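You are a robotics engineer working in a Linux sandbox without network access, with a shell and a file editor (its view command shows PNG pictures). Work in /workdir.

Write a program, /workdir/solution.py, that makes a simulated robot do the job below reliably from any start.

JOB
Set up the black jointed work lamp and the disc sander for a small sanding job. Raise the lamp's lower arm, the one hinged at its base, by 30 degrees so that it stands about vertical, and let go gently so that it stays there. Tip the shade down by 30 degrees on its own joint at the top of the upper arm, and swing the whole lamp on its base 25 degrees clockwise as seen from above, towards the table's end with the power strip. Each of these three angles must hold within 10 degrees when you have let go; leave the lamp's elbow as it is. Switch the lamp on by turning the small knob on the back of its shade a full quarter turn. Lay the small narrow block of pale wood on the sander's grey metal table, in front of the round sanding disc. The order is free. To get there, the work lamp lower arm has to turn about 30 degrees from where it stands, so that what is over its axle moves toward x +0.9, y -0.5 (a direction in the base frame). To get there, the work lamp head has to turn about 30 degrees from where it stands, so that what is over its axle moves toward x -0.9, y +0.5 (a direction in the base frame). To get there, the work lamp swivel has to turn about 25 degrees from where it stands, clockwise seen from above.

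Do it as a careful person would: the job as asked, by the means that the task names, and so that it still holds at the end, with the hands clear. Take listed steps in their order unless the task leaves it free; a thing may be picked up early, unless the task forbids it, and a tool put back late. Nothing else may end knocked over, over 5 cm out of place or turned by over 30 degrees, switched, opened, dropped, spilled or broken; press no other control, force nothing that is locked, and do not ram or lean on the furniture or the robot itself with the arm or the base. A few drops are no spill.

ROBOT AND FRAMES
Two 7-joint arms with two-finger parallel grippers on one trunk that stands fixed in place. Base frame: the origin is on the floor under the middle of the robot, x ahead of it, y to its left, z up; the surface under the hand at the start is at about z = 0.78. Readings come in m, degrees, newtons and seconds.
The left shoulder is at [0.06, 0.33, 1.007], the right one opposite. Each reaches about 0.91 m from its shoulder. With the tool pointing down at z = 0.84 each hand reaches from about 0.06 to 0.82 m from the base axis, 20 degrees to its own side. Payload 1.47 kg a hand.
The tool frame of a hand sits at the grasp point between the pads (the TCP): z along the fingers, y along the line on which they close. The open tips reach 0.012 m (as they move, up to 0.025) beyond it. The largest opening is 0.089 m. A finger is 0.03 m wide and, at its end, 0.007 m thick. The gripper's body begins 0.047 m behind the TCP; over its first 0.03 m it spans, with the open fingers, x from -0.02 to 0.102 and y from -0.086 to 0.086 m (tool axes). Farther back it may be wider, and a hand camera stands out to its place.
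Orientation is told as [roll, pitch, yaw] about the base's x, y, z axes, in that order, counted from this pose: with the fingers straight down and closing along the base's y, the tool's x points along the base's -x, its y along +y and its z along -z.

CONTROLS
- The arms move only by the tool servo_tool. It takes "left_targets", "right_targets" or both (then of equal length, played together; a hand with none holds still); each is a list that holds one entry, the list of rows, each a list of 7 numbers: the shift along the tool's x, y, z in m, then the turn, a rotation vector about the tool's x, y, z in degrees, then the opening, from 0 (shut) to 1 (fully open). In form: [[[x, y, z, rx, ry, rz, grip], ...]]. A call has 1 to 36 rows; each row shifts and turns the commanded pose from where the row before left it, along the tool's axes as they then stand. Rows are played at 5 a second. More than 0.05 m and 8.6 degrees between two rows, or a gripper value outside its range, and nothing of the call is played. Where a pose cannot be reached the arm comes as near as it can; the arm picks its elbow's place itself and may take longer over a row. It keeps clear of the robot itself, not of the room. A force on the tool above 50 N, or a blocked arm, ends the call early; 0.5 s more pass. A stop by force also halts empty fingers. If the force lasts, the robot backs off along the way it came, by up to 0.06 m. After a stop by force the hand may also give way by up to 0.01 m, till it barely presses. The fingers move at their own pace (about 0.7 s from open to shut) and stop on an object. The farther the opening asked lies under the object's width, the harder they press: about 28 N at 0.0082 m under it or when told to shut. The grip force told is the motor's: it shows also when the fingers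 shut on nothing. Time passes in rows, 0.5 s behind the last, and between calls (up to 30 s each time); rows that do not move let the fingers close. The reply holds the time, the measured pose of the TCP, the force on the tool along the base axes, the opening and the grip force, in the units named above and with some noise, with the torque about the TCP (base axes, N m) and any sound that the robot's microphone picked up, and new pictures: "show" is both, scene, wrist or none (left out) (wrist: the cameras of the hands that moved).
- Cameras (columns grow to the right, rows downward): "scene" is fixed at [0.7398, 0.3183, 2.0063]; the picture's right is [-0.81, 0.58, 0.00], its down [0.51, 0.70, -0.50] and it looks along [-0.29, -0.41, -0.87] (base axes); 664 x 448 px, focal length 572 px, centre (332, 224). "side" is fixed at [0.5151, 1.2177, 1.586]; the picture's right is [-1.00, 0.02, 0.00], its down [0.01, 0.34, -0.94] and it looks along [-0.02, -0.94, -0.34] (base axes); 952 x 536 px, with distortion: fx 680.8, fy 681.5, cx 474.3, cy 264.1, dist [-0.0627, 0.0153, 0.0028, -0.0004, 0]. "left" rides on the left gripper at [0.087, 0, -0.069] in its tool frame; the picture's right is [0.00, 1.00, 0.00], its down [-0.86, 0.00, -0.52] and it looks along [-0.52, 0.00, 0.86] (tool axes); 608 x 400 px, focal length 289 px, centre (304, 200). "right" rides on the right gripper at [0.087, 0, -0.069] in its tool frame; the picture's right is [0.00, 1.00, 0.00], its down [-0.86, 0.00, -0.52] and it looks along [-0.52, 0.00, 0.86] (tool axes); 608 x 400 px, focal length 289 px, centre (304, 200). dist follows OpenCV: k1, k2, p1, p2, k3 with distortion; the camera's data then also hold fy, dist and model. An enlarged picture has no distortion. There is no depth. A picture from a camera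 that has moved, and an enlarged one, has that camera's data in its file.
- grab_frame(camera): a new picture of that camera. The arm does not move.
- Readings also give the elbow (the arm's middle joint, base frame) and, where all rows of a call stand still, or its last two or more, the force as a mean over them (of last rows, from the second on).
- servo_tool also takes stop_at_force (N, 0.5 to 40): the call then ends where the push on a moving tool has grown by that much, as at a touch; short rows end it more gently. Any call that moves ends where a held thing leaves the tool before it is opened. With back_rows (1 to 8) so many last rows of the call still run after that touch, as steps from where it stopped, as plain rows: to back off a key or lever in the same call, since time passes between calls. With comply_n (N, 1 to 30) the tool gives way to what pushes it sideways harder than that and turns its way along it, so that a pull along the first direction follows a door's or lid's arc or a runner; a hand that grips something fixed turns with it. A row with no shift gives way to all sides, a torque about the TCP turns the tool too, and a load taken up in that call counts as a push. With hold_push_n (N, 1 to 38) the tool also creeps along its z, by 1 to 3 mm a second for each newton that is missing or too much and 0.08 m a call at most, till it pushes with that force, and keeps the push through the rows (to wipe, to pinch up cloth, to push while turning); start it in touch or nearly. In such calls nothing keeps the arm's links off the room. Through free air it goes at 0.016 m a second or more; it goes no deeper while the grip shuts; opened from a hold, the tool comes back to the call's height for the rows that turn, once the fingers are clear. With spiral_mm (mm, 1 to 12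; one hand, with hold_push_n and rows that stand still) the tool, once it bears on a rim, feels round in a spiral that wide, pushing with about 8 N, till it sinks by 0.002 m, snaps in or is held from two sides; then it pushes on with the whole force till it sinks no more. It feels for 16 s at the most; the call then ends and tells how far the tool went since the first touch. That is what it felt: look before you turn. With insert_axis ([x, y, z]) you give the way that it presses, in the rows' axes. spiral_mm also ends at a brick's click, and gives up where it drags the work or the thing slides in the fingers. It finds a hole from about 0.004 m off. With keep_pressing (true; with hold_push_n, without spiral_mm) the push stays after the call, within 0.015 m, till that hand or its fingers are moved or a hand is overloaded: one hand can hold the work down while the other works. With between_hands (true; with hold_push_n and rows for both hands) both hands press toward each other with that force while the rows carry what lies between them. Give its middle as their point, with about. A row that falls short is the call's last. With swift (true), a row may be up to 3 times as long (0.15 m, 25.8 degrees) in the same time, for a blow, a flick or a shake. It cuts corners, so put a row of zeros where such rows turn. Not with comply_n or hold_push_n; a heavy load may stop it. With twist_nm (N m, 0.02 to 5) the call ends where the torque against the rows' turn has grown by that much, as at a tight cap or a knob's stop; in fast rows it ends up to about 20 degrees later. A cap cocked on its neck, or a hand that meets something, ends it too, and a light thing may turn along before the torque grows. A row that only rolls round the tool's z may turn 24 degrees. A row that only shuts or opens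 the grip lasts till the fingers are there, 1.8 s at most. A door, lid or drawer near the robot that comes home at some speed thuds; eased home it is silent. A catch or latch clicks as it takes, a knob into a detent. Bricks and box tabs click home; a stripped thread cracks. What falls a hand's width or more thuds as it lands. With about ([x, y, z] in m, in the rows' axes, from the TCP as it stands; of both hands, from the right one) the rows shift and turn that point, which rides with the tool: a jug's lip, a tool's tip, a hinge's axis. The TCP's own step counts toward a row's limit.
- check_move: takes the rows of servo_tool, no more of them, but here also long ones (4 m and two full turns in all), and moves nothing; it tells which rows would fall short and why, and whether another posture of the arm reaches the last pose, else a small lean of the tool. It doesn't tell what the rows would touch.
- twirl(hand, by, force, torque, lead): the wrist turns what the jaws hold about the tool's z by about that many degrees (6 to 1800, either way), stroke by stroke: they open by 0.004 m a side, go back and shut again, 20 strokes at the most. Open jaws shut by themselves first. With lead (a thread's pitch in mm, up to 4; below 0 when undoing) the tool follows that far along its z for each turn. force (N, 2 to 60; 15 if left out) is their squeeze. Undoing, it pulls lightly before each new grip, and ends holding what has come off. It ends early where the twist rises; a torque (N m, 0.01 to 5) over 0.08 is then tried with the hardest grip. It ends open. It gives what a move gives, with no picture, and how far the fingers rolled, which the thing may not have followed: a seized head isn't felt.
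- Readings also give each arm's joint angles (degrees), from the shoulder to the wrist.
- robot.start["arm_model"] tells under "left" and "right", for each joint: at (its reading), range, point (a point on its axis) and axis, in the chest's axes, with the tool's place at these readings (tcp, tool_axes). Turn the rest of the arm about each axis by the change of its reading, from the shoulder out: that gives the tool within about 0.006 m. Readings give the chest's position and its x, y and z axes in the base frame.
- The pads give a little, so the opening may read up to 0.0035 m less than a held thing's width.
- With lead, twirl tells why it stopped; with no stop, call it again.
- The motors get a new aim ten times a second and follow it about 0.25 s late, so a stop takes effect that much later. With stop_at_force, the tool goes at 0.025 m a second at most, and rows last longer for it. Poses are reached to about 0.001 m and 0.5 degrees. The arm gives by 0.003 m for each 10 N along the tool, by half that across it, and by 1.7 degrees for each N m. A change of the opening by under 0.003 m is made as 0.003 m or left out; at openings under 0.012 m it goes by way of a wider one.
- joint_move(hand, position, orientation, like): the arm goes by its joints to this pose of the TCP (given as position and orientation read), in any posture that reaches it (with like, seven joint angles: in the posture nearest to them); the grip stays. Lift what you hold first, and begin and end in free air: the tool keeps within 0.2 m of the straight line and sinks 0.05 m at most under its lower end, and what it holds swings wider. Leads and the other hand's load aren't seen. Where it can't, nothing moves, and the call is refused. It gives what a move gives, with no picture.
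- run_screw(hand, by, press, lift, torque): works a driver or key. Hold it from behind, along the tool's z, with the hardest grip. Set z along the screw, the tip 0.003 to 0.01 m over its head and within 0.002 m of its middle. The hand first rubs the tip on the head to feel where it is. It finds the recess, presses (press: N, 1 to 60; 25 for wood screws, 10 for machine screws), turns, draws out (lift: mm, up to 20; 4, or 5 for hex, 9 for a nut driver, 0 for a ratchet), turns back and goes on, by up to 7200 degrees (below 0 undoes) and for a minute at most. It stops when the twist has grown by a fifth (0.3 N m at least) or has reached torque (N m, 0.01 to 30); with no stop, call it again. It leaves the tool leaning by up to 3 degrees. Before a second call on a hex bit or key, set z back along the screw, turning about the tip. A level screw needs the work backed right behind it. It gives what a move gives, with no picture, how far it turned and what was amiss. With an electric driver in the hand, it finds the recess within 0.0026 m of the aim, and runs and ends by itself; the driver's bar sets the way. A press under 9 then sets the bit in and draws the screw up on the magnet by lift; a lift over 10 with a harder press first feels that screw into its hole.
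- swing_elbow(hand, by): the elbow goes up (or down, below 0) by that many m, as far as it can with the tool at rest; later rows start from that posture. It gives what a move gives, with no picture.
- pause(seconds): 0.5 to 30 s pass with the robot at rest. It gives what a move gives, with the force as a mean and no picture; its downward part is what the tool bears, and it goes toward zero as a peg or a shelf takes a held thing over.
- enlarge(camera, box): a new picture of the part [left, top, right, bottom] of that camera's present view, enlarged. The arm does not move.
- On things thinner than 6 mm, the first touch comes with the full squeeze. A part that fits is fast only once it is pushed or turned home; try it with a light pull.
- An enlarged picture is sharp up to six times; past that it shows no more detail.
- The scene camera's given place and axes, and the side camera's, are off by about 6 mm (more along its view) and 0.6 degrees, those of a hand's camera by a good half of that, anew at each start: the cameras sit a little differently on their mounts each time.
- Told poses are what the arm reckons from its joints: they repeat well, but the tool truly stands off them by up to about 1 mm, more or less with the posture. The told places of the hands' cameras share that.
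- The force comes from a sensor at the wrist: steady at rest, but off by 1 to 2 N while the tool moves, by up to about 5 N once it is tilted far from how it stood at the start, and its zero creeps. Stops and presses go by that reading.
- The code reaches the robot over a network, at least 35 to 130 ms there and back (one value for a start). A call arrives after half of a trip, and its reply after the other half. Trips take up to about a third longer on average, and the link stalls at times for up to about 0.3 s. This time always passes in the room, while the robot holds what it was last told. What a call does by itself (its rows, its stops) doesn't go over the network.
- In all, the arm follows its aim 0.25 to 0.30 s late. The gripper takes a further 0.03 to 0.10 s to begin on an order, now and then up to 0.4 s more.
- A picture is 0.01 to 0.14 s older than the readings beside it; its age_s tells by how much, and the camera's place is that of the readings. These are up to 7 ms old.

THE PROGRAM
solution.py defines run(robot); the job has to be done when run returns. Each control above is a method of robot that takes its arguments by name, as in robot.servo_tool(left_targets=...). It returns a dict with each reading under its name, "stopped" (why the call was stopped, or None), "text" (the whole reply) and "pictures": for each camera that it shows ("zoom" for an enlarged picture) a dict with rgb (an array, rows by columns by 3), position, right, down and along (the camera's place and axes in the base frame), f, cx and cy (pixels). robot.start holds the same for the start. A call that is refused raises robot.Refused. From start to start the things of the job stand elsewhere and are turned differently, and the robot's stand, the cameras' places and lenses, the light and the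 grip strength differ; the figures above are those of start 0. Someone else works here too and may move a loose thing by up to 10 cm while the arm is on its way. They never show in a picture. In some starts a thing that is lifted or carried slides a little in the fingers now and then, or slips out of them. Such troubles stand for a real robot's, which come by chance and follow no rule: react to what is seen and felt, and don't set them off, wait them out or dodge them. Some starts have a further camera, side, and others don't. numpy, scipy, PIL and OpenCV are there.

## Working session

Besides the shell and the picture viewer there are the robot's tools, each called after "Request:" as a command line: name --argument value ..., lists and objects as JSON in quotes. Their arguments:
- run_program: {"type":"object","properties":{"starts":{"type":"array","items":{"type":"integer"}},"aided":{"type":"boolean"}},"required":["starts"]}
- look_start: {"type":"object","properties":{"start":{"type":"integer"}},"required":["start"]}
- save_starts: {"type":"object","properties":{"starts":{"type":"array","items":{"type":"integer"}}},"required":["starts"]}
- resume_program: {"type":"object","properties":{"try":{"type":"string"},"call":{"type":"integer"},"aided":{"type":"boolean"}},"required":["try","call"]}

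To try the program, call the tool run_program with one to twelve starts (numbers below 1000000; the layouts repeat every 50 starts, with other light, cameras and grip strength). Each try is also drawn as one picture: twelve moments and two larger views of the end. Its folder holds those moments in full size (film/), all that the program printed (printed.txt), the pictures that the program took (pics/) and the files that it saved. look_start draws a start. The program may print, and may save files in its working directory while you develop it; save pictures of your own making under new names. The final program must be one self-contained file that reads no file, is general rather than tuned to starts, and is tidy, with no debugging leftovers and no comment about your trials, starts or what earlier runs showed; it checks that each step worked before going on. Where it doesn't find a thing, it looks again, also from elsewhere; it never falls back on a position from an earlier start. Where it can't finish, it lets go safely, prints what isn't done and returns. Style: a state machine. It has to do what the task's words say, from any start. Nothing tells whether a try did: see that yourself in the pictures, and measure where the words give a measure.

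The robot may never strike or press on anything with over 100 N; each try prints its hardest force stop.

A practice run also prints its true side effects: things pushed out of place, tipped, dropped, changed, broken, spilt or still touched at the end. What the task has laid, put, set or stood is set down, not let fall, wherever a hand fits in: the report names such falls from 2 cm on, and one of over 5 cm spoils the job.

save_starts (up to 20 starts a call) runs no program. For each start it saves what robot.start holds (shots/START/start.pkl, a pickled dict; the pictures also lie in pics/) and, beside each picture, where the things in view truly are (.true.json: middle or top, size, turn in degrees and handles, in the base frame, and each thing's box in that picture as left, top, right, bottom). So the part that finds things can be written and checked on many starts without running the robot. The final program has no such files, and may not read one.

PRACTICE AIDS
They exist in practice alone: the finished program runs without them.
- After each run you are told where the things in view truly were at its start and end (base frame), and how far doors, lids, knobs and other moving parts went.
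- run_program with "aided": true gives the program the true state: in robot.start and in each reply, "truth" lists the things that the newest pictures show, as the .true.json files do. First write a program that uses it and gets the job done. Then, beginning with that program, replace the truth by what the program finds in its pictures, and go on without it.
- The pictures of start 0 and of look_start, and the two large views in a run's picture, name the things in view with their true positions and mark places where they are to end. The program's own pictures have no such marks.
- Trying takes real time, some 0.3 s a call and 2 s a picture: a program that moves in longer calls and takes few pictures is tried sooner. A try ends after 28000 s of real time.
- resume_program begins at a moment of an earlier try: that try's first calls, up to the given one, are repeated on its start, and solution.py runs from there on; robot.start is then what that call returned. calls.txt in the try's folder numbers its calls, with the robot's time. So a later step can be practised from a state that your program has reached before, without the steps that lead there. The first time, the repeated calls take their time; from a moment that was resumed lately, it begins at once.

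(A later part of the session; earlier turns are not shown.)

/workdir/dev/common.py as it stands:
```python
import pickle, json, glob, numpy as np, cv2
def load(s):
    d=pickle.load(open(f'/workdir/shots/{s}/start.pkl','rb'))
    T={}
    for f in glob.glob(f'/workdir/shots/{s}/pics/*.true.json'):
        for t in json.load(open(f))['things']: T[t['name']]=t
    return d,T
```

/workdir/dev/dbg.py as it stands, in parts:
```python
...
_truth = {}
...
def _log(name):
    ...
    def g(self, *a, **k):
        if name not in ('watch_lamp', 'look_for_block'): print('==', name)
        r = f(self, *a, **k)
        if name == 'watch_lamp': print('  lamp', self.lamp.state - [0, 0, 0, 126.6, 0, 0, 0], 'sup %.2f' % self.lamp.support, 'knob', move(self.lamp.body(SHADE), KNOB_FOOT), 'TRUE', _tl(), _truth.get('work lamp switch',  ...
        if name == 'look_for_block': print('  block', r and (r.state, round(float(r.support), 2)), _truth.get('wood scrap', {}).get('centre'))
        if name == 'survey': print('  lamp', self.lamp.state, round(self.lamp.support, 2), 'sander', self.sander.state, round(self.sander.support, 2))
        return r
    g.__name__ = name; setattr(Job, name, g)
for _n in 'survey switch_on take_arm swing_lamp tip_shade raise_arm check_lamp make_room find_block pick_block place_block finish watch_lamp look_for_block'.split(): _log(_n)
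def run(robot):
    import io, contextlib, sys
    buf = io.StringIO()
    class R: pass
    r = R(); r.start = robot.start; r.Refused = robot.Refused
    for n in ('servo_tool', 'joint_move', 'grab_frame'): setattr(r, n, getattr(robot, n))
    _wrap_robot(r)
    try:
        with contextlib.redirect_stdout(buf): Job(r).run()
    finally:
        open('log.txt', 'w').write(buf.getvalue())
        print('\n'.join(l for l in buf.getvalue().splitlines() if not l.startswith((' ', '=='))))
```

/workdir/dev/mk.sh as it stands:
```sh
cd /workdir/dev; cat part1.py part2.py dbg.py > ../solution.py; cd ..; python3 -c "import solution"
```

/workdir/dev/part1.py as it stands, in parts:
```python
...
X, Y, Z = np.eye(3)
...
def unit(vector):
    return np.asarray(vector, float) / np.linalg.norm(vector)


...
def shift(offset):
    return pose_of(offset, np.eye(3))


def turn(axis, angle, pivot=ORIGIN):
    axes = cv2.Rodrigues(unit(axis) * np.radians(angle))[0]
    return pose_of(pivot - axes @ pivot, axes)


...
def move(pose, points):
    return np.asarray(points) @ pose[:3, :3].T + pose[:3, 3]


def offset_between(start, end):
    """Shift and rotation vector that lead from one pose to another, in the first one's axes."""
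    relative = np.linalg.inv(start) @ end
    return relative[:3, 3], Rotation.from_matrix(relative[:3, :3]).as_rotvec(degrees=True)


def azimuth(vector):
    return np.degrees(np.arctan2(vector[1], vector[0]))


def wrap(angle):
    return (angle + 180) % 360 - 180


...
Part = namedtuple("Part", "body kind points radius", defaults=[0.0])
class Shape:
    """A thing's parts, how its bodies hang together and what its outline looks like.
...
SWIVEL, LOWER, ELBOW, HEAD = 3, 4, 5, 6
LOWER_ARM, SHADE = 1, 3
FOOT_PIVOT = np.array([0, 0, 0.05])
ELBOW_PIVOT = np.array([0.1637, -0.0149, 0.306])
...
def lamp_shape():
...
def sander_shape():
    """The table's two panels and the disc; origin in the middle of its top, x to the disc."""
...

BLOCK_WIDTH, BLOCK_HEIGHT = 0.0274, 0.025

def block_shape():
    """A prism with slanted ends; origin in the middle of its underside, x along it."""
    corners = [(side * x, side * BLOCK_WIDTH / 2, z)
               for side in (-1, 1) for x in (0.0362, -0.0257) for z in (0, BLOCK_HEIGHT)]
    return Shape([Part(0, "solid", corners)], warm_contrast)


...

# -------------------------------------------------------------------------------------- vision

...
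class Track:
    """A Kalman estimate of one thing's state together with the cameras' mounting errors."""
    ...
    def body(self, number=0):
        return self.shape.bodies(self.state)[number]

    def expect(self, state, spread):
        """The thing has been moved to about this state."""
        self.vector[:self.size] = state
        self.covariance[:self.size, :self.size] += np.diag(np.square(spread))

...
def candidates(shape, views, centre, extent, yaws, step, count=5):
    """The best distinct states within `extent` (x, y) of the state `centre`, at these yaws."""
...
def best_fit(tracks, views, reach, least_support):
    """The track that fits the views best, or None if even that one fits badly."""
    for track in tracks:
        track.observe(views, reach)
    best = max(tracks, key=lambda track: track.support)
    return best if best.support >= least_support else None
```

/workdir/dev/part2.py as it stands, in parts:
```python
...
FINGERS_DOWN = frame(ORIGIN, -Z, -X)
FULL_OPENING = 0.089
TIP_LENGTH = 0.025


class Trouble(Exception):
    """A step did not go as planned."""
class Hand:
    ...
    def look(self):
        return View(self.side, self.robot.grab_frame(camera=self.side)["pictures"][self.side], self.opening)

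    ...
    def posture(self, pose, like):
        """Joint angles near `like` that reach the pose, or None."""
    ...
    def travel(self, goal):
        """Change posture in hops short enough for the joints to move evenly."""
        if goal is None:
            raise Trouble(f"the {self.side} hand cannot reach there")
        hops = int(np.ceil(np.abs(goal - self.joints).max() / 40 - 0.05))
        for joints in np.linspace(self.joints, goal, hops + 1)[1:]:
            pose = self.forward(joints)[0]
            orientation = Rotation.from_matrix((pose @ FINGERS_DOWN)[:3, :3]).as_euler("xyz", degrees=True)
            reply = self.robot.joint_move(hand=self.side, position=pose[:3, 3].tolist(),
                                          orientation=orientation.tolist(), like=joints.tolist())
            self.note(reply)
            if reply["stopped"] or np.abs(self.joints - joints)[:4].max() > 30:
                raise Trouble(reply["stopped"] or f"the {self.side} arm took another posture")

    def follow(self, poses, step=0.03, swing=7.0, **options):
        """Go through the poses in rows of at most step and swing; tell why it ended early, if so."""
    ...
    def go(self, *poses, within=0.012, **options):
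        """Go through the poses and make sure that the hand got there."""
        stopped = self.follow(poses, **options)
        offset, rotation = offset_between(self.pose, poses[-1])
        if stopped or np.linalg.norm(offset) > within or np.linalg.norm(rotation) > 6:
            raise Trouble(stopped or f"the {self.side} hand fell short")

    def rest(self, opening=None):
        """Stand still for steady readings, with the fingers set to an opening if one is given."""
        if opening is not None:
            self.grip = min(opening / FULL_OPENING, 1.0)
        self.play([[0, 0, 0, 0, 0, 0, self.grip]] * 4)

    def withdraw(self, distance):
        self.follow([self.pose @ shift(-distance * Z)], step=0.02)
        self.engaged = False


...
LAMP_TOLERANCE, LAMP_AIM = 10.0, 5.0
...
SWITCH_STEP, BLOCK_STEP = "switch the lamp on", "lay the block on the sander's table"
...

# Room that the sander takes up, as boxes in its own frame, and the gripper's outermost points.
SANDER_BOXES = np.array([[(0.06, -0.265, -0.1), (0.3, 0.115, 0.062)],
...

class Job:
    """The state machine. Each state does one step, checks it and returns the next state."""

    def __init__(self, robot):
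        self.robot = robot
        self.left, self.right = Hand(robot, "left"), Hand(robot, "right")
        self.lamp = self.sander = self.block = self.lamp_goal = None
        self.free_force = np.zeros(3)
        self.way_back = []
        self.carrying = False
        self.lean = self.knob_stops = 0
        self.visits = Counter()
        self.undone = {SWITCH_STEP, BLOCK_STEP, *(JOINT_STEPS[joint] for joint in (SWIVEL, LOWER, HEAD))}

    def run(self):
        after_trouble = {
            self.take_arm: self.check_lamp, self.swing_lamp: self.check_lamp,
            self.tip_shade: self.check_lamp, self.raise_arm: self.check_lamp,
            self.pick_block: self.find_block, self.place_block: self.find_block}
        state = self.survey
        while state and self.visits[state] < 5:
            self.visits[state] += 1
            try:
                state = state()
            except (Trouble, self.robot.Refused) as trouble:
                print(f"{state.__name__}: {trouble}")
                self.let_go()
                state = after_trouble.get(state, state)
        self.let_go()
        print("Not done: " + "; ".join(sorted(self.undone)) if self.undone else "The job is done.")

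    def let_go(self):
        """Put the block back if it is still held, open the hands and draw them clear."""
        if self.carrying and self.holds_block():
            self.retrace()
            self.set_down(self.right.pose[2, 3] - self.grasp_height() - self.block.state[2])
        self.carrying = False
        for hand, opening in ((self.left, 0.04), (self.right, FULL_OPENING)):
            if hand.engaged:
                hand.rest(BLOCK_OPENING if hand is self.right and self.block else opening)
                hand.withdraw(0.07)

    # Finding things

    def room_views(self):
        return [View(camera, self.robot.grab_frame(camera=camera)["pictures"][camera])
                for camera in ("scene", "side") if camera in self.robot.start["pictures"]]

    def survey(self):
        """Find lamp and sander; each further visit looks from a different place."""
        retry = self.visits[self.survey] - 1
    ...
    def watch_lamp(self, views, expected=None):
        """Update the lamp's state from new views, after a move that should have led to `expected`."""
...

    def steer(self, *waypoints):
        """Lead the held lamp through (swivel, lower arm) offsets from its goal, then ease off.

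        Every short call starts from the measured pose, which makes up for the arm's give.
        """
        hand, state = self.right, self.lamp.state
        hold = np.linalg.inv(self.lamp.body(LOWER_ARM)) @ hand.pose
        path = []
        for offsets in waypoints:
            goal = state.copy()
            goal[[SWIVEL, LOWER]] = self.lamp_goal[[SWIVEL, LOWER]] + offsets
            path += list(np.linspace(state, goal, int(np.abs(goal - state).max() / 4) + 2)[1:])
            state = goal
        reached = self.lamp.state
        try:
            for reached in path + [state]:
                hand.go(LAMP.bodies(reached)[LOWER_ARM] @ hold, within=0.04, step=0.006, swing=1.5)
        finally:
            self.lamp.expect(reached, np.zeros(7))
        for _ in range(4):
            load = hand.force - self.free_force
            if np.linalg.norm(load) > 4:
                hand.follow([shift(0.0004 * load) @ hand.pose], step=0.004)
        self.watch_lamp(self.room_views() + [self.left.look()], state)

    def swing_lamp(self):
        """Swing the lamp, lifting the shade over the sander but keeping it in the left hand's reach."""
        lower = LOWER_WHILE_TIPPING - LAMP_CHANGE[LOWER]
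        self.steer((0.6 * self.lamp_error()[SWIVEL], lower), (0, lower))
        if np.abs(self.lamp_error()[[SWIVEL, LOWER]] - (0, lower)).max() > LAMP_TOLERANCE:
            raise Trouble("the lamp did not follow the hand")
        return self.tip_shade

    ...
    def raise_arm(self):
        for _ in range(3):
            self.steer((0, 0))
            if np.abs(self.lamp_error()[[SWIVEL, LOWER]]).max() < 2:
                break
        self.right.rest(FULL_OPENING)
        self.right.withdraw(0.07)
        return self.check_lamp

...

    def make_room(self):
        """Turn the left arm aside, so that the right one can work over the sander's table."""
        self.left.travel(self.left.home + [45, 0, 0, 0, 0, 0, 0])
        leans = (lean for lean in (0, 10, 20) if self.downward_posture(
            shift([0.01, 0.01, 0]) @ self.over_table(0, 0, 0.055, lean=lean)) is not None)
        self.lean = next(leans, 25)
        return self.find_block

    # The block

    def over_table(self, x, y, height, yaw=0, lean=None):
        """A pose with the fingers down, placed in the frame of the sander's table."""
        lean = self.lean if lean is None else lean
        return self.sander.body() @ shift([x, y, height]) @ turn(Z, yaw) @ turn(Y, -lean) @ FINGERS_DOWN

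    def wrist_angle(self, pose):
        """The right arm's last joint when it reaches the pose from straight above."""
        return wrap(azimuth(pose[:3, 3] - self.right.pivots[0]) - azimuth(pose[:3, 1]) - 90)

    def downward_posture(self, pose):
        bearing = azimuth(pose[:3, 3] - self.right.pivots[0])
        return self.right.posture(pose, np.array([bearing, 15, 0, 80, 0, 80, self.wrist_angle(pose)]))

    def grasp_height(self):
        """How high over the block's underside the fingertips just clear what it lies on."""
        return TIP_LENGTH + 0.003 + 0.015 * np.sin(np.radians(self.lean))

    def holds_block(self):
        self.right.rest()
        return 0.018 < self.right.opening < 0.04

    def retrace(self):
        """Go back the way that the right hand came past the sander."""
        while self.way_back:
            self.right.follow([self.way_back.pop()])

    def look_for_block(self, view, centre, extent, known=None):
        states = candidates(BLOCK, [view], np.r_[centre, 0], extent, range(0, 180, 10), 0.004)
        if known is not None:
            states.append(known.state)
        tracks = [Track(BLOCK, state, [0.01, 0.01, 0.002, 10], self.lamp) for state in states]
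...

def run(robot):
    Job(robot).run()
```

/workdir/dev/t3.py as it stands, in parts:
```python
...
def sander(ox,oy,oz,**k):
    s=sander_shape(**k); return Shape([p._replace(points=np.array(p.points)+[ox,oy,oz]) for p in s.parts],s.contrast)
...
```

```bash
cd /workdir; cp dev/part1.py dev/part1_v1.py; cp dev/part2.py dev/part2_v1.py; python3 - <<'E'
import re
p=open('dev/part1.py').read()
old=p[p.index('BLOCK_WIDTH, BLOCK_HEIGHT'):p.index('# -------------------------------------------------------------------------------------- vision')]
new='''def block_shape(roll):
    """A prism with slanted ends on one of its long faces; origin under its middle, x along it."""
    corners = move(turn(X, roll), [(side * x, side * 0.0137, z)
                                   for side in (-1, 1) for x in (0.0362, -0.0257) for z in (-0.0125, 0.0125)])
    return Shape([Part(0, "solid", corners - corners[:, 2].min() * Z)], warm_contrast)


LAMP, SANDER = lamp_shape(), sander_shape()
BLOCKS = [block_shape(roll) for roll in (0, 90, 180, 270)]


'''
p=p.replace(old,new)
open('dev/part1.py','w').write(p)

p=open('dev/part2.py').read()
p=p.replace('''        hops = int(np.ceil(np.abs(goal - self.joints).max() / 40 - 0.05))
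''','''        hops = int(np.ceil(np.max(np.abs(goal - self.joints) / LONGEST_HOP) - 0.05))
''')
p=p.replace('''TIP_LENGTH = 0.025
''','''TIP_LENGTH = 0.025
LONGEST_HOP = np.array([40, 40, 40, 40, 40, 40, 130])
''')

# constants
old=p[p.index('# Room that the sander takes up'):p.index('class Job:')]
new='''# Room that the bench and the sander take up, as boxes in the frame of the sander's table.
OBSTACLES = np.array([[(-0.125, -0.9, -0.2), (0.5, 0.4, -0.093)],
                      [(0.035, -0.262, -0.1), (0.3, 0.115, -0.07)],
                      [(-0.005, -0.252, -0.07), (0.1, -0.19, -0.008)],
                      [(-0.058, -0.1, -0.028), (0.058, 0.1, 0)],
                      [(0.08, -0.265, -0.1), (0.3, 0.115, 0.062)],
                      [(0.06, -0.11, -0.1), (0.3, 0.115, 0.14)],
                      [(0.085, -0.2, -0.1), (0.2, -0.1, 0.245)],
                      [(0.04, -0.165, 0.165), (0.09, -0.148, 0.185)]])

# The block's way to the table (x, y, yaw in the same frame) and its height over the table's top.
CARRY_WAY = ((0.02, -0.37, -20), (-0.045, -0.3, -15), (-0.045, -0.14, 0))
CARRY_HEIGHT, CARRY_WRIST = 0.03, -150.0

# A way to hold the block: `hold` is the tool's pose in a level frame under the block's middle.
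Grasp = namedtuple("Grasp", "yaw hold opening")
ACROSS, LENGTHWISE = 0.046, 0.086


def gripper_points(opening):
    """Points that fill fingers (but for their tips), links, body, camera and wrist."""
    half = opening / 2
    boxes = (((-0.015, 0.015), half + 0.011, (-0.02, 0.005)), ((-0.02, 0.02), half + 0.028, (-0.047, -0.02)),
             ((-0.02, 0.02), half + 0.042, (-0.11, -0.047)), ((0.02, 0.102), 0.03, (-0.11, -0.047)),
             ((-0.04, 0.04), 0.055, (-0.25, -0.077)))
    return np.vstack([list(product(*(np.linspace(low, high, int((high - low) / 0.015) + 2)
                                     for low, high in (x, (-y, y), z)))) for x, y, z in boxes])


'''
p=p.replace(old,new)

old=p[p.index('        self.lamp = self.sander = self.block'):p.index('        self.visits = Counter()')]
new='''        self.lamp = self.sander = self.block = self.lamp_goal = self.grasp = None
        self.free_force = np.zeros(3)
        self.carrying = False
        self.knob_stops = 0
        self.blocked = Counter()
'''
p=p.replace(old,new)
p=p.replace('self.visits[state] < 5','self.visits[state] < 8')

old=p[p.index('        if self.carrying and self.holds_block():'):p.index('    # Finding things')]
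new='''        if self.carrying and self.holds_block():
            if self.from_table(self.right.pose)[1] > -0.3:
                self.right.follow([self.carry_pose(*stop) for stop in CARRY_WAY[1::-1]])
            self.set_down(self.right.pose[2, 3] - self.grasp.hold[2, 3] - self.lamp.state[2])
        self.carrying = False
        for hand, opening in ((self.left, 0.04), (self.right, self.grasp.opening if self.grasp else 1)):
            if hand.engaged:
                hand.rest(opening)
                hand.withdraw(0.07)

'''
p=p.replace(old,new)

old=p[p.index('    def steer(self'):p.index('    def swing_lamp')]
new='''    def steer(self, *waypoints):
        """Lead the held lamp through (swivel, lower arm) offsets from its goal, then ease off.

        Every short call starts from the measured pose, which makes up for the arm's give, and
        the hand yields to loads across the lamp's plane, which would only strain its hinges.
        """
        hand, state = self.right, self.lamp.state
        link = self.lamp.body(LOWER_ARM)
        hold = np.linalg.inv(link) @ hand.pose
        path = []
        for offsets in waypoints:
            goal = state.copy()
            goal[[SWIVEL, LOWER]] = self.lamp_goal[[SWIVEL, LOWER]] + offsets
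            path += list(np.linspace(state, goal, int(np.abs(goal - state).max() / 4) + 2)[1:])
            state = goal
        for reached in path + [state]:
            self.lamp.expect(reached, np.zeros(7))
            link = self.lamp.body(LOWER_ARM)
            hand.go(link @ hold, within=0.04, step=0.006, swing=1.5)
            across = (hand.force - self.free_force) @ link[:3, 1]
            if abs(across) > 4:
                hold[1, 3] = (np.linalg.inv(link) @ hand.pose)[1, 3] + ARM_GIVE * across
        lift = link[:3, :3] @ unit(np.cross(Y, ELBOW_PIVOT - FOOT_PIVOT))
        for _ in range(4):
            load = hand.force - self.free_force
            if np.linalg.norm(load) > 4:
                hand.follow([shift(ARM_GIVE * (load + 3 * (load @ lift) * lift)) @ hand.pose], step=0.004)
        self.watch_lamp(self.room_views() + [self.left.look()], state)

'''
p=p.replace(old,new)
p=p.replace('''LONGEST_HOP =''','''ARM_GIVE = 0.00015
LONGEST_HOP =''')
p=p.replace('''[[SWIVEL, LOWER]]).max() < 2:''','''[[SWIVEL, LOWER]]).max() < LAMP_AIM - 1:''')

old=p[p.index('    def make_room(self):'):p.index('def run(robot):')]
new='''    def make_room(self):
        """Turn the left arm aside, so that the right one can work over the sander's table."""
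        self.left.travel(self.left.home - [45, 0, 0, 0, 0, 0, 0])
        return self.find_block

    # The block

    def over_table(self, x, y, height, yaw=0, hold=FINGERS_DOWN):
        """A pose of the right hand, placed in the frame of the sander's table."""
        return self.sander.body() @ shift([x, y, height]) @ turn(Z, yaw) @ hold

    def carry_pose(self, x, y, yaw):
        return self.over_table(x, y, CARRY_HEIGHT, yaw, self.grasp.hold)

    def from_table(self, pose):
        return move(np.linalg.inv(self.sander.body()), pose[:3, 3])

    def wrist_angle(self, pose):
        """The right arm's last joint when it reaches the pose from straight above."""
        return wrap(azimuth(pose[:3, 3] - self.right.pivots[0]) - azimuth(pose[:3, 1]) - 90)

    def downward_posture(self, pose):
        bearing = azimuth(pose[:3, 3] - self.right.pivots[0])
        return self.right.posture(pose, np.array([bearing, 15, 0, 80, 0, 80, self.wrist_angle(pose)]))

    def overview(self, wrist):
        """The pose high over the bench where the wrist can turn freely, at this angle of it."""
        pose = self.over_table(-0.045, -0.48, 0.27)
        return pose @ turn(Z, np.clip(wrist, -160, 160) - self.wrist_angle(pose))

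    def rise(self, wrist):
        """Go up to the overview, and turn the wrist there."""
        hand = self.right
        if hand.pose[2, 3] < self.overview(wrist)[2, 3] - 0.02:
            hand.follow([self.overview(hand.joints[6])])
        hand.travel(self.downward_posture(self.overview(wrist)))

    def holds_block(self):
        self.right.rest()
        return 0.018 < self.right.opening < self.grasp.opening - 0.008

    def look_for_block(self, view, centre, extent):
        """The block's best fit near `centre`, on the surface at that height, or None."""
        states = candidates(BLOCKS[0], [view], np.r_[centre, 0], extent, range(0, 180, 10), 0.004)
        tracks = [Track(shape, state, [0.01, 0.01, 0.002, 10], self.lamp)
                  for shape, state in product(BLOCKS, states)]
        return best_fit(tracks, [view], 0.004, 0.8)

    def find_block(self):
        """Look over the bench; failing that in front of the sander, then farther out."""
        hand = self.right
        self.rise(CARRY_WRIST)
        hand.rest(FULL_OPENING)
        overview = hand.pose
        for pose in (overview, self.over_table(-0.06, -0.17, 0.14), self.over_table(-0.05, -0.62, 0.22, -55)):
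            hand.go(overview, pose, within=0.04)
            view = hand.look()
            below = np.r_[pose[:2, 3] + 0.05 * X[:2], self.lamp.state[2]]
            self.block = (self.look_for_block(view, below, (0.24, 0.32))
                          or self.look_for_block(view, self.sander.state[:3], (0.08, 0.12)))
            if self.block:
                return self.finish if self.block_in_place() else self.pick_block
        raise Trouble("the block is not to be seen")

    def room_for(self, pose, opening):
        """The least gap between gripper and obstacles on the way from the overview to the pose."""
        start, standoff = self.overview(self.wrist_angle(pose)), pose @ shift(-0.12 * Z)
        way = [pose, pose @ shift(-0.05 * Z)] + [shift(share * (start - standoff)[:3, 3]) @ standoff
                                                 for share in (0, 0.25, 0.5)]
        points = np.vstack([move(np.linalg.inv(self.sander.body()) @ each, gripper_points(opening))
                            for each in way])[:, None]
        gaps = np.maximum(OBSTACLES[:, 0] - points, points - OBSTACLES[:, 1]).clip(0)
        return np.linalg.norm(gaps, axis=2).min()

    def plan_grasp(self):
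        """Prefer an upright grasp across the block's middle; depart from it as room and reach demand."""
        options = []
        for (yaw, opening, along), back, lean in product(
                ((0, ACROSS, 0), (0, ACROSS, -0.015), (90, LENGTHWISE, 0)), (0, 180), range(0, 41, 10)):
            sine, cosine = np.sin(np.radians(lean)), np.cos(np.radians(lean))
            hold = (shift([along - 0.012 * sine, 0, TIP_LENGTH * cosine + 0.015 * sine + 0.002])
                    @ turn(Y, -lean) @ FINGERS_DOWN)
            pose = self.block.body() @ turn(Z, yaw + back) @ hold
            room, wrist = self.room_for(pose, opening), self.wrist_angle(pose)
            if room > 0.003 and abs(wrist) < 165:
                cost = (lean / 10 + 100 * abs(along) + yaw / 18 + wrist / 200
                        + 3 * self.blocked[opening] + 400 * max(0.018 - room, 0))
                options.append((cost, pose, Grasp(yaw + back, hold, opening)))
        for _, pose, grasp in sorted(options, key=lambda option: option[0]):
            place = self.over_table(0.01, 0.01, CARRY_HEIGHT, hold=grasp.hold)
            if self.downward_posture(pose) is not None and self.downward_posture(place) is not None:
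                return grasp
        raise Trouble("there is no room to grasp the block")

    def pick_block(self):
        """Come down on the block in stages, looking at each in case it has been moved."""
        hand = self.right
        self.grasp = self.plan_grasp()
        planned = self.block.state
        goal = self.block.body() @ turn(Z, self.grasp.yaw) @ self.grasp.hold
        self.rise(self.wrist_angle(goal))
        hand.grip = self.grasp.opening / FULL_OPENING
        for distance in (0.12, 0.06):
            hand.go(goal @ shift(-distance * Z), within=0.03)
            hand.rest()
            self.block = self.look_for_block(hand.look(), planned[:3], (0.12, 0.12))
            if self.block is None:
                raise Trouble("the block has gone")
            turned = wrap(2 * (self.block.state[3] - planned[3])) / 2
            if np.linalg.norm(self.block.state[:2] - planned[:2]) > 0.018 or abs(turned) > 15:
                return self.pick_block
            heading = planned[3] + turned + self.grasp.yaw
            goal = shift(np.r_[self.block.state[:2], planned[2]]) @ turn(Z, heading) @ self.grasp.hold
        hand.engaged = True
        hand.go(goal @ shift(-0.055 * Z))
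        if hand.follow([goal], stop_at_force=6):
            hand.follow([hand.pose @ shift(-0.002 * Z)])
        if np.linalg.norm(offset_between(hand.pose, goal)[0]) > 0.016:
            self.blocked[self.grasp.opening] += 1
            raise Trouble("something is in the fingers' way")
        hand.rest(0)
        self.carrying = True
        hand.go(*self.way_out(), step=0.02)
        if not self.holds_block():
            raise Trouble("the block is not between the fingers")
        return self.place_block

    def way_out(self):
        """Lift the block to carrying height, first drawing it clear if it reaches under the table."""
        pose = shift(0.008 * Z) @ self.right.pose
        corners = move(np.linalg.inv(self.sander.body()), self.block.shape.points(self.block.state))
        overlap = corners.max(0)[:2] - OBSTACLES[3, 0, :2] + 0.01
        drawn = -np.eye(3)[overlap.argmin()] * max(overlap.min(), 0) * (corners[:, 2].max() < 0)
        clear = shift(self.sander.body()[:3, :3] @ drawn) @ pose
        return pose, clear, shift((self.carry_pose(0, 0, 0) - clear)[2, 3] * Z) @ clear

    def set_down(self, gap):
        """Lower the held block, expected this high over a surface, until it touches."""
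        hand = self.right
        start = hand.pose
        return bool(gap > 0.035 and hand.follow([shift((0.03 - gap) * Z) @ start], stop_at_force=4)
                    or hand.follow([shift(-(gap + 0.018) * Z) @ start], step=0.0015, stop_at_force=3))

    def place_block(self):
        """Carry the block round the front of the sander and lay it in the middle of its table."""
        hand = self.right
        if abs(hand.joints[6] - CARRY_WRIST) > 70:
            hand.travel(np.r_[hand.joints[:6], CARRY_WRIST])
        stops = [stop for stop in CARRY_WAY if stop[1] > self.from_table(hand.pose)[1]] + [(0, 0, 0)]
        hand.go(*(self.carry_pose(*stop) for stop in stops), within=0.02)
        if not self.set_down(CARRY_HEIGHT) or not self.holds_block():
            raise Trouble("the block did not come down on the table")
        self.carrying = False
        hand.rest(self.grasp.opening)
        hand.withdraw(0.04)
        hand.go(self.over_table(-0.035, -0.04, 0.13, hold=self.grasp.hold), within=0.04)
        hand.rest(FULL_OPENING)
        self.block = self.look_for_block(hand.look(), self.sander.state[:3], (0.08, 0.12))
        return self.finish if self.block and self.block_in_place() else self.find_block

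    def block_in_place(self):
        return np.all(np.abs(self.from_table(self.block.body())) < [0.025, 0.04, 0.015])

    def finish(self):
        self.undone.discard(BLOCK_STEP)
        self.rise(CARRY_WRIST)
        self.right.travel(self.right.home)
        return None


'''
p=p.replace(old,new)
open('dev/part2.py','w').write(p)
E
sh dev/mk.sh; python3 - <<'E'
import sys,time,pickle; sys.path.insert(0,'/workdir'); sys.path.insert(0,'/workdir/dev')
import solution as S, numpy as np
from common import load
d,T=load(0)
class R: start=d; Refused=Exception
j=S.Job(R())
for table in ([.434,.148],[.484,.248],[.384,.098]):
  j.sander=S.Track(S.SANDER,np.r_[table,.873,0],[.01]*4)
  print('table',table, 'overview wrist', [round(j.wrist_angle(j.overview(w))) for w in (-150,0,100)], j.downward_posture(j.overview(-150)))
  for x,y,z,yaw in [(.078,-.404,0,82),(.05,-.6,0,10),(-.045,-.3,0,0),(-.045,-.22,0,0),(-.03,-.155,0,5),(-.045,-.12,0,0),(-.045,-.1,0,20),(-.045,-.14,0,90),(-.045,-.2,0,60),(.08,-.3,0,0),(.15,-.3,0,0),(.15,-.31,0,90),(0,-.06,.093,30),(0.02,-.06,.093,90)]:
    j.block=S.Track(S.BLOCKS[0],np.r_[table[0]+x,table[1]+y,.78+z,yaw],[.01]*4); t=time.time()
    try:
        g=j.plan_grasp(); pose=j.block.body()@S.turn(S.Z,g.yaw)@g.hold
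        print((x,y,z,yaw),'yaw',g.yaw,'lean',round(np.degrees(np.arccos(-g.hold[2,2]))),'along',g.hold[:3,3],'room %.3f'%j.room_for(pose,g.opening),np.round(j.downward_posture(pose)),'%.1fs'%(time.time()-t))
    except S.Trouble as e: print((x,y,z,yaw),e)
E
```

```text
table [0.434, 0.148] overview wrist [-150, 0, 100] [  -0.37   -26.625   -0.006  113.284    0.006   93.348 -150.009]
(0.078, -0.404, 0, 82) yaw 180 lean 0 along [0.    0.    0.027] room 0.022 [  9.  13.   0. 131.   0.  37. -73.] 0.3s
(0.05, -0.6, 0, 10) yaw 180 lean 0 along [0.    0.    0.027] room 0.022 [-16.  10.   0. 134.   0.  36. -26.] 0.3s
(-0.045, -0.3, 0, 0) yaw 0 lean 0 along [0.    0.    0.027] room 0.019 [  28.   -1.    0.  148.    0.   33. -152.] 0.3s
(-0.045, -0.22, 0, 0) yaw 0 lean 0 along [0.    0.    0.027] room 0.019 [  38.    6.    0.  139.    0.   34. -142.] 0.3s
(-0.03, -0.155, 0, 5) yaw 0 lean 40 along [-0.023  0.     0.031] room 0.008 [ 48.   7.   3. 143. -92.  28. -50.] 0.3s
(-0.045, -0.12, 0, 0) yaw 0 lean 40 along [-0.023  0.     0.031] room 0.009 [ 58.  11.   1. 138. -79.  34. -52.] 0.3s
(-0.045, -0.1, 0, 20) yaw 0 lean 40 along [-0.023  0.     0.031] room 0.010 [  48.   10.    4.  139. -103.   21.  -51.] 0.3s
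(-0.045, -0.14, 0, 90) yaw 0 lean 0 along [0.    0.    0.027] room 0.010 [ 46.  15.   0. 128.   0.  38. 136.] 0.3s
(-0.045, -0.2, 0, 60) yaw 270 lean 0 along [0.    0.    0.027] room 0.010 [  40.    8.    0.  137.    0.   35. -110.] 0.3s
(0.08, -0.3, 0, 0) yaw 90 lean 20 along [-0.004  0.     0.031] room 0.021 [ 12.  15.   4. 128.  33.  36.  79.] 0.3s
(0.15, -0.3, 0, 0) yaw 90 lean 20 along [-0.004  0.     0.031] room 0.021 [  7.  26.   6. 113.  26.  40.  83.] 0.3s
(0.15, -0.31, 0, 90) yaw 0 lean 10 along [-0.002  0.     0.029] room 0.021 [ 12.  25.   3. 112.  13.  41.  95.] 0.3s
(0, -0.06, 0.093, 30) yaw 0 lean 20 along [-0.004  0.     0.031] room 0.021 [  51.   10.   -2.  123.  -13.   29. -150.] 0.3s
(0.02, -0.06, 0.093, 90) yaw 270 lean 10 along [-0.002  0.     0.029] room 0.016 [  50.   19.   -1.  106.   -9.   49. -125.] 0.3s
table [0.484, 0.248] overview wrist [-150, 0, 100] [  14.478  -14.969   -0.004  103.516    0.006   91.46  -150.009]
(0.078, -0.404, 0, 82) yaw 0 lean 10 along [-0.002  0.     0.029] room 0.022 [ 13.  22.   3. 118.  13.  37. 104.] 0.6s
(0.05, -0.6, 0, 10) yaw 180 lean 10 along [-0.002  0.     0.029] room 0.022 [ -2.  21.  -0. 116.  -2.  53. -10.] 0.4s
(-0.045, -0.3, 0, 0) yaw 0 lean 10 along [-0.002  0.     0.029] room 0.022 [  40.   11.   -2.  136.  -13.   26. -131.] 0.5s
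(-0.045, -0.22, 0, 0) yaw 0 lean 10 along [-0.002  0.     0.029] room 0.022 [  48.   19.   -3.  123.  -12.   31. -125.] 0.4s
(-0.03, -0.155, 0, 5) yaw 0 lean 40 along [-0.023  0.     0.031] room 0.008 [ 61.  23.  -8. 122. -76.  27. -63.] 0.3s
(-0.045, -0.12, 0, 0) yaw 0 lean 40 along [-0.023  0.     0.031] room 0.009 [ 70.  27. -11. 116. -64.  33. -65.] 0.3s
(-0.045, -0.1, 0, 20) yaw 0 lean 40 along [-0.023  0.     0.031] room 0.010 [ 64.  26. -10. 118. -82.  18. -68.] 0.3s
(-0.045, -0.14, 0, 90) yaw 0 lean 10 along [-0.002  0.     0.029] room 0.010 [ 44.  27.   3. 110.   9.  36. 130.] 0.4s
(-0.045, -0.2, 0, 60) yaw 270 lean 10 along [-0.002  0.     0.029] room 0.010 [ 51.  23.  -3. 115. -13.  41. -92.] 0.4s
(0.08, -0.3, 0, 0) yaw 90 lean 20 along [-0.004  0.     0.031] room 0.021 [ 17.  27.   8. 111.  25.  36.  94.] 0.3s
(0.15, -0.3, 0, 0) yaw 90 lean 20 along [-0.004  0.     0.031] room 0.021 [14. 38.  8. 93. 20. 44. 96.] 0.3s
(0.15, -0.31, 0, 90) yaw 0 lean 10 along [-0.002  0.     0.029] room 0.021 [ 19.  39.   4.  90.   9.  48. 106.] 0.3s
(0, -0.06, 0.093, 30) yaw 0 lean 20 along [-0.004  0.     0.031] room 0.021 [  55.   29.   -3.   95.  -10.   38. -151.] 0.3s
(0.02, -0.06, 0.093, 90) yaw 270 lean 10 along [-0.002  0.     0.029] room 0.016 [  54.   41.   -3.   71.   -7.   62. -125.] 0.3s
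table [0.384, 0.098] overview wrist [-150, 0, 100] [ -10.58   -34.945   -0.007  119.002    0.005   95.951 -150.009]
(0.078, -0.404, 0, 82) yaw 180 lean 0 along [0.    0.    0.027] room 0.022 [  3.   4.   0. 142.   0.  34. -79.] 0.3s
(0.05, -0.6, 0, 10) yaw 180 lean 0 along [0.    0.    0.027] room 0.022 [-25.   5.   0. 141.   0.  34. -35.] 0.3s
(-0.045, -0.3, 0, 0) yaw 0 lean 0 along [0.    0.    0.027] room 0.019 [  25.  -13.   -0.  161.    0.   32. -155.] 0.3s
(-0.045, -0.22, 0, 0) yaw 0 lean 0 along [0.    0.    0.027] room 0.019 [  37.   -5.    0.  153.    0.   32. -143.] 0.3s
(-0.03, -0.155, 0, 5) yaw 0 lean 40 along [-0.023  0.     0.031] room 0.008 [ 49.  -4.   4. 156. -94.  28. -46.] 0.3s
(-0.045, -0.12, 0, 0) yaw 0 lean 40 along [-0.023  0.     0.031] room 0.009 [ 56.   1.   5. 151. -81.  35. -46.] 0.3s
(-0.045, -0.1, 0, 20) yaw 0 lean 40 along [-0.023  0.     0.031] room 0.010 [  52.    0.    2.  152. -106.   22.  -45.] 0.3s
(-0.045, -0.14, 0, 90) yaw 0 lean 0 along [0.    0.    0.027] room 0.010 [ 46.   4.   0. 143.   0.  34. 136.] 0.3s
(-0.045, -0.2, 0, 60) yaw 270 lean 0 along [0.    0.    0.027] room 0.010 [  39.   -3.    0.  151.    0.   32. -111.] 0.3s
(0.08, -0.3, 0, 0) yaw 90 lean 20 along [-0.004  0.     0.031] room 0.021 [ 11.   6.  -0. 140.  36.  35.  71.] 0.3s
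(0.15, -0.3, 0, 0) yaw 90 lean 20 along [-0.004  0.     0.031] room 0.021 [  5.  17.   4. 126.  31.  39.  74.] 0.3s
(0.15, -0.31, 0, 90) yaw 0 lean 10 along [-0.002  0.     0.029] room 0.021 [  9.  16.   2. 126.  15.  37.  89.] 0.3s
(0, -0.06, 0.093, 30) yaw 0 lean 20 along [-0.004  0.     0.031] room 0.021 [  49.   -2.    1.  138.  -15.   27. -148.] 0.3s
(0.02, -0.06, 0.093, 90) yaw 270 lean 10 along [-0.002  0.     0.029] room 0.016 [  49.    6.    0.  123.  -11.   45. -123.] 0.3s
```

```bash
cd /workdir; python3 - <<'E'
p=open('dev/part2.py').read()
p=p.replace('''            hand.follow([self.overview(hand.joints[6])])
''','''            hand.follow([self.overview(self.present_wrist())])
''')
p=p.replace('''    def downward_posture(self, pose):''','''    def present_wrist(self):
        return self.right.joints[6] + wrap(self.wrist_angle(self.right.pose) - self.right.joints[6])

    def downward_posture(self, pose):''')
p=p.replace('''        if abs(hand.joints[6] - CARRY_WRIST) > 70:
            hand.travel(np.r_[hand.joints[:6], CARRY_WRIST])
''','''        spin = self.present_wrist() - CARRY_WRIST
        if spin > 70:
            hand.travel(self.downward_posture(turn(Z, spin, hand.pose[:3, 3]) @ hand.pose))
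''')
open('dev/part2.py','w').write(p)
p=open('dev/dbg.py').read()
p=p.replace("with contextlib.redirect_stdout(buf): Job(r).run()","with contextlib.redirect_stdout(buf): (dev_main(r) if 'dev_main' in globals() else Job(r).run())")
p=p.replace("""        if name == 'look_for_block': print('  block', r and (r.state, round(float(r.support), 2)), _truth.get('wood scrap', {}).get('centre'))""",
"""        if name == 'look_for_block': print('  block', r and (r.state, BLOCKS.index(r.shape), round(float(r.support), 2)), [_truth.get('wood scrap', {}).get(k) for k in ('centre', 'yaw', 'size')])
        if name == 'plan_grasp': print('  grasp yaw', r.yaw, 'lean', round(np.degrees(np.arccos(-r.hold[2, 2]))), r.hold[:3, 3])""")
p=p.replace("watch_lamp look_for_block'","watch_lamp look_for_block plan_grasp'").replace("('watch_lamp', 'look_for_block')","('watch_lamp', 'look_for_block', 'plan_grasp')")
open('dev/dbg.py','w').write(p)
E
cat > dev/mk.sh <<'E'
cd /workdir/dev; cat part1.py part2.py dbg.py $1 > ../solution.py; cd ..; python3 -c "import solution"
E
sh dev/mk.sh; grep -n -B1 -A3 "233.8\|230.7" runs/011_start10/calls.txt; grep -n "113.9\|114\.\|115\.\|117" runs/010_start0/calls.txt | head
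```

```text
160-160 229.3 s servo_tool
161:161 230.7 s servo_tool
162:162 233.8 s servo_tool
163-163 235.4 s joint_move
164-164 237.2 s servo_tool
165-165 238.3 s servo_tool
79:79 113.9 s joint_move
80:80 114.0 s grab_frame
81:81 114.2 s grab_frame
82:82 114.3 s grab_frame
83:83 114.4 s grab_frame
84:84 117.5 s joint_move
117:117 167.3 s joint_move
```

Request:
run_program --starts '[9,10,5,4]' --aided true

```text
start 9: the program ran to its end; ended at 215 s after 133 calls; force stops 0; side effects: none; picture: runs/012_start9/film.png
truly, at the start (base frame, m): work lamp lower arm middle [0.828, -0.176, 0.997], turned to 0.0 degrees (shut -35.0, open 10.0); work lamp head middle [0.521, 0.006, 1.24], turned to 0.0 degrees (shut -40.0, open 40.0); work lamp swivel middle [0.915, -0.24, 0.824], turned to 22.0 degrees (shut -46.0, open 40.0); work lamp switch middle [0.52, 0.072, 1.29], turned to 0.0 degrees (shut 0.0, open 90.0); wood scrap middle [0.51, -0.3, 0.793], turned -83.0 degrees; disc sander table middle [0.484, 0.098, 0.859], turned to 0.0 degrees (shut 0.0, open 22.0); work lamp upper arm middle [0.666, -0.083, 1.224], turned to 0.0 degrees (shut -40.0, open 15.0); power strip switch middle [0.465, 0.478, 0.838], turned to 36.0 degrees (shut 0.0, open 36.0); disc sander disc middle [0.553, 0.11, 0.913], turned to 0.0 degrees (shut 0.0, open 360.0)
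truly, at the end (base frame, m): work lamp lower arm middle [0.918, -0.228, 1.029], turned to -30.0 degrees (shut -35.0, open 10.0); work lamp head middle [0.827, -0.077, 1.357], turned to 30.3 degrees (shut -40.0, open 40.0); work lamp swivel middle [0.915, -0.24, 0.824], turned to -6.8 degrees (shut -46.0, open 40.0); work lamp switch middle [0.858, -0.019, 1.406], turned to 89.6 degrees (shut 0.0, open 90.0); wood scrap middle [0.488, 0.097, 0.885], turned -175.0 degrees; disc sander table middle [0.484, 0.098, 0.859], turned to 0.0 degrees (shut 0.0, open 22.0)
truly, parts that move: work lamp lower arm turns from -35 (shut) to 10 (open) degrees: 0 at the start, -30 to 0 on the way, -30 at the end; work lamp head turns from -40 (shut) to 40 (open) degrees: 0 at the start, 0 to 30.3 on the way, 30.3 at the end; work lamp swivel turns from -46 (shut) to 40 (open) degrees: 22 at the start, -6.8 to 22 on the way, -6.8 at the end; work lamp switch turns from 0 (shut) to 90 (open) degrees: 0 at the start, 0 to 89.6 on the way, 89.6 at the end; disc sander table turns from 0 (shut) to 22 (open) degrees: 0 at the start, 0 to 0 on the way, 0 at the end; work lamp upper arm turns from -40 (shut) to 15 (open) degrees: 0 at the start, 0 to 0.4 on the way, 0.4 at the end; power strip switch turns from 0 (shut) to 36 (open) degrees: 36 at the start, 36 to 36 on the way, 36 at the end; disc sander disc turns from 0 (shut) to 360 (open) degrees: 0 at the start, 0 to 0 on the way, 0 at the end
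pick_block: the block is not between the fingers
The job is done.

start 10: the program ran to its end; ended at 218 s after 135 calls; force stops 0; side effects: none; picture: runs/012_start10/film.png
truly, at the start (base frame, m): work lamp lower arm middle [0.778, -0.176, 0.997], turned to 0.0 degrees (shut -35.0, open 10.0); work lamp head middle [0.471, 0.006, 1.24], turned to 0.0 degrees (shut -40.0, open 40.0); work lamp swivel middle [0.865, -0.24, 0.824], turned to 22.0 degrees (shut -46.0, open 40.0); work lamp switch middle [0.47, 0.072, 1.29], turned to 0.0 degrees (shut 0.0, open 90.0); wood scrap middle [0.506, -0.452, 0.793], turned 160.0 degrees; disc sander table middle [0.434, 0.098, 0.859], turned to 0.0 degrees (shut 0.0, open 22.0); work lamp upper arm middle [0.616, -0.083, 1.224], turned to 0.0 degrees (shut -40.0, open 15.0); disc sander disc middle [0.503, 0.11, 0.913], turned to 0.0 degrees (shut 0.0, open 360.0); power strip switch middle [0.415, 0.478, 0.838], turned to 36.0 degrees (shut 0.0, open 36.0); disc sander plug middle [0.512, 0.471, 0.848], turned -180.0 degrees; copper fitting middle [0.53, 0.375, 0.802], turned -170.0 degrees; belt cleaning block middle [0.4, -0.406, 0.8], turned -180.0 degrees
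truly, at the end (base frame, m): work lamp lower arm middle [0.868, -0.227, 1.029], turned to -29.8 degrees (shut -35.0, open 10.0); work lamp head middle [0.773, -0.076, 1.358], turned to 29.6 degrees (shut -40.0, open 40.0); work lamp swivel middle [0.865, -0.24, 0.824], turned to -6.1 degrees (shut -46.0, open 40.0); work lamp switch middle [0.805, -0.018, 1.407], turned to 89.7 degrees (shut 0.0, open 90.0); wood scrap middle [0.435, 0.099, 0.885], turned 5.0 degrees; disc sander table middle [0.434, 0.098, 0.859], turned to 0.0 degrees (shut 0.0, open 22.0); power strip switch middle [0.415, 0.478, 0.838], turned to 36.0 degrees (shut 0.0, open 36.0); belt cleaning block middle [0.4, -0.406, 0.8], turned -180.0 degrees; disc sander plug middle [0.512, 0.471, 0.848], turned -180.0 degrees
truly, parts that move: work lamp lower arm turns from -35 (shut) to 10 (open) degrees: 0 at the start, -29.8 to 0 on the way, -29.8 at the end; work lamp head turns from -40 (shut) to 40 (open) degrees: 0 at the start, 0 to 29.6 on the way, 29.6 at the end; work lamp swivel turns from -46 (shut) to 40 (open) degrees: 22 at the start, -6.1 to 22 on the way, -6.1 at the end; work lamp switch turns from 0 (shut) to 90 (open) degrees: 0 at the start, 0 to 89.7 on the way, 89.7 at the end; disc sander table turns from 0 (shut) to 22 (open) degrees: 0 at the start, 0 to 0 on the way, 0 at the end; work lamp upper arm turns from -40 (shut) to 15 (open) degrees: 0 at the start, 0 to 0.3 on the way, 0.3 at the end; disc sander disc turns from 0 (shut) to 360 (open) degrees: 0 at the start, 0 to 0 on the way, 0 at the end; power strip switch turns from 0 (shut) to 36 (open) degrees: 36 at the start, 36 to 36 on the way, 36 at the end
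place_block: stopped in row 6 (right hand): the held thing left the tool; the commanded pose is now the measured one
The job is done.

start 5: the program ran to its end; ended at 126 s after 111 calls; force stops 0; side effects: none; picture: runs/012_start5/film.png
truly, at the start (base frame, m): work lamp lower arm middle [0.778, -0.026, 0.997], turned to 0.0 degrees (shut -35.0, open 10.0); work lamp head middle [0.471, 0.156, 1.24], turned to 0.0 degrees (shut -40.0, open 40.0); work lamp swivel middle [0.865, -0.09, 0.824], turned to 22.0 degrees (shut -46.0, open 40.0); work lamp switch middle [0.47, 0.222, 1.29], turned to 0.0 degrees (shut 0.0, open 90.0); wood scrap middle [0.534, -0.434, 0.793], turned -97.0 degrees; disc sander table middle [0.434, 0.248, 0.859], turned to 0.0 degrees (shut 0.0, open 22.0); disc sander disc middle [0.503, 0.26, 0.913], turned to 0.0 degrees (shut 0.0, open 360.0); work lamp upper arm middle [0.616, 0.067, 1.224], turned to 0.0 degrees (shut -40.0, open 15.0); belt cleaning block middle [0.4, -0.248, 0.8], turned -180.0 degrees
truly, at the end (base frame, m): work lamp lower arm middle [0.778, -0.027, 0.997], turned to -0.0 degrees (shut -35.0, open 10.0); work lamp head middle [0.47, 0.155, 1.24], turned to 0.1 degrees (shut -40.0, open 40.0); work lamp swivel middle [0.865, -0.09, 0.824], turned to 22.1 degrees (shut -46.0, open 40.0); work lamp switch middle [0.47, 0.222, 1.29], turned to 89.1 degrees (shut 0.0, open 90.0); wood scrap middle [0.534, -0.434, 0.793], turned -97.0 degrees; disc sander table middle [0.434, 0.248, 0.859], turned to 0.0 degrees (shut 0.0, open 22.0); work lamp upper arm middle [0.616, 0.067, 1.224], turned to -0.0 degrees (shut -40.0, open 15.0); disc sander disc middle [0.503, 0.26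, 0.913], turned to 0.0 degrees (shut 0.0, open 360.0)
truly, parts that move: work lamp lower arm turns from -35 (shut) to 10 (open) degrees: 0 at the start, 0 to 0 on the way, -0 at the end; work lamp head turns from -40 (shut) to 40 (open) degrees: 0 at the start, 0 to 0.1 on the way, 0.1 at the end; work lamp swivel turns from -46 (shut) to 40 (open) degrees: 22 at the start, 22 to 22.1 on the way, 22.1 at the end; work lamp switch turns from 0 (shut) to 90 (open) degrees: 0 at the start, 0 to 89.1 on the way, 89.1 at the end; disc sander table turns from 0 (shut) to 22 (open) degrees: 0 at the start, 0 to 0 on the way, 0 at the end; disc sander disc turns from 0 (shut) to 360 (open) degrees: 0 at the start, 0 to 0 on the way, 0 at the end; work lamp upper arm turns from -40 (shut) to 15 (open) degrees: 0 at the start, 0 to 0 on the way, -0 at the end
take_arm: the right arm took another posture
take_arm: the right arm took another posture
take_arm: the right arm took another posture
take_arm: the right arm took another posture
take_arm: the right arm took another posture
take_arm: the right arm took another posture
take_arm: the right arm took another posture
take_arm: the right arm took another posture
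Not done: lay the block on the sander's table; raise the lower arm by 30 degrees; swing the lamp by 25 degrees; tip the shade by 30 degrees

start 4: the program ran to its end; ended at 109 s after 99 calls; force stops 0; side effects: none; picture: runs/012_start4/film.png
truly, at the start (base frame, m): work lamp lower arm middle [0.728, -0.076, 0.997], turned to 0.0 degrees (shut -35.0, open 10.0); work lamp head middle [0.421, 0.106, 1.24], turned to 0.0 degrees (shut -40.0, open 40.0); work lamp swivel middle [0.815, -0.14, 0.824], turned to 22.0 degrees (shut -46.0, open 40.0); work lamp switch middle [0.42, 0.172, 1.29], turned to 0.0 degrees (shut 0.0, open 90.0); wood scrap middle [0.379, -0.232, 0.793], turned -58.0 degrees; disc sander table middle [0.384, 0.198, 0.859], turned to 0.0 degrees (shut 0.0, open 22.0); disc sander disc middle [0.453, 0.21, 0.913], turned to 0.0 degrees (shut 0.0, open 360.0); work lamp upper arm middle [0.566, 0.017, 1.224], turned to 0.0 degrees (shut -40.0, open 15.0)
truly, at the end (base frame, m): work lamp lower arm middle [0.728, -0.076, 0.997], turned to 0.0 degrees (shut -35.0, open 10.0); work lamp head middle [0.42, 0.106, 1.24], turned to 0.0 degrees (shut -40.0, open 40.0); work lamp swivel middle [0.815, -0.14, 0.824], turned to 22.0 degrees (shut -46.0, open 40.0); work lamp switch middle [0.42, 0.172, 1.29], turned to 89.1 degrees (shut 0.0, open 90.0); wood scrap middle [0.379, -0.232, 0.793], turned -58.0 degrees; disc sander table middle [0.384, 0.198, 0.859], turned to 0.0 degrees (shut 0.0, open 22.0); work lamp upper arm middle [0.566, 0.017, 1.224], turned to 0.0 degrees (shut -40.0, open 15.0); disc sander disc middle [0.453, 0.21, 0.913], turned to 0.0 degrees (shut 0.0, open 360.0)
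truly, parts that move: work lamp lower arm turns from -35 (shut) to 10 (open) degrees: 0 at the start, 0 to 0 on the way, 0 at the end; work lamp head turns from -40 (shut) to 40 (open) degrees: 0 at the start, 0 to 0 on the way, 0 at the end; work lamp swivel turns from -46 (shut) to 40 (open) degrees: 22 at the start, 22 to 22 on the way, 22 at the end; work lamp switch turns from 0 (shut) to 90 (open) degrees: 0 at the start, 0 to 89.1 on the way, 89.1 at the end; disc sander table turns from 0 (shut) to 22 (open) degrees: 0 at the start, 0 to 0 on the way, 0 at the end; disc sander disc turns from 0 (shut) to 360 (open) degrees: 0 at the start, 0 to 0 on the way, 0 at the end; work lamp upper arm turns from -40 (shut) to 15 (open) degrees: 0 at the start, 0 to 0 on the way, 0 at the end
take_arm: the right arm took another posture
take_arm: the right arm took another posture
take_arm: the right arm took another posture
take_arm: the right arm took another posture
take_arm: the right arm took another posture
take_arm: the right arm took another posture
take_arm: the right arm took another posture
take_arm: the right arm took another posture
Not done: lay the block on the sander's table; raise the lower arm by 30 degrees; swing the lamp by 25 degrees; tip the shade by 30 degrees
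```

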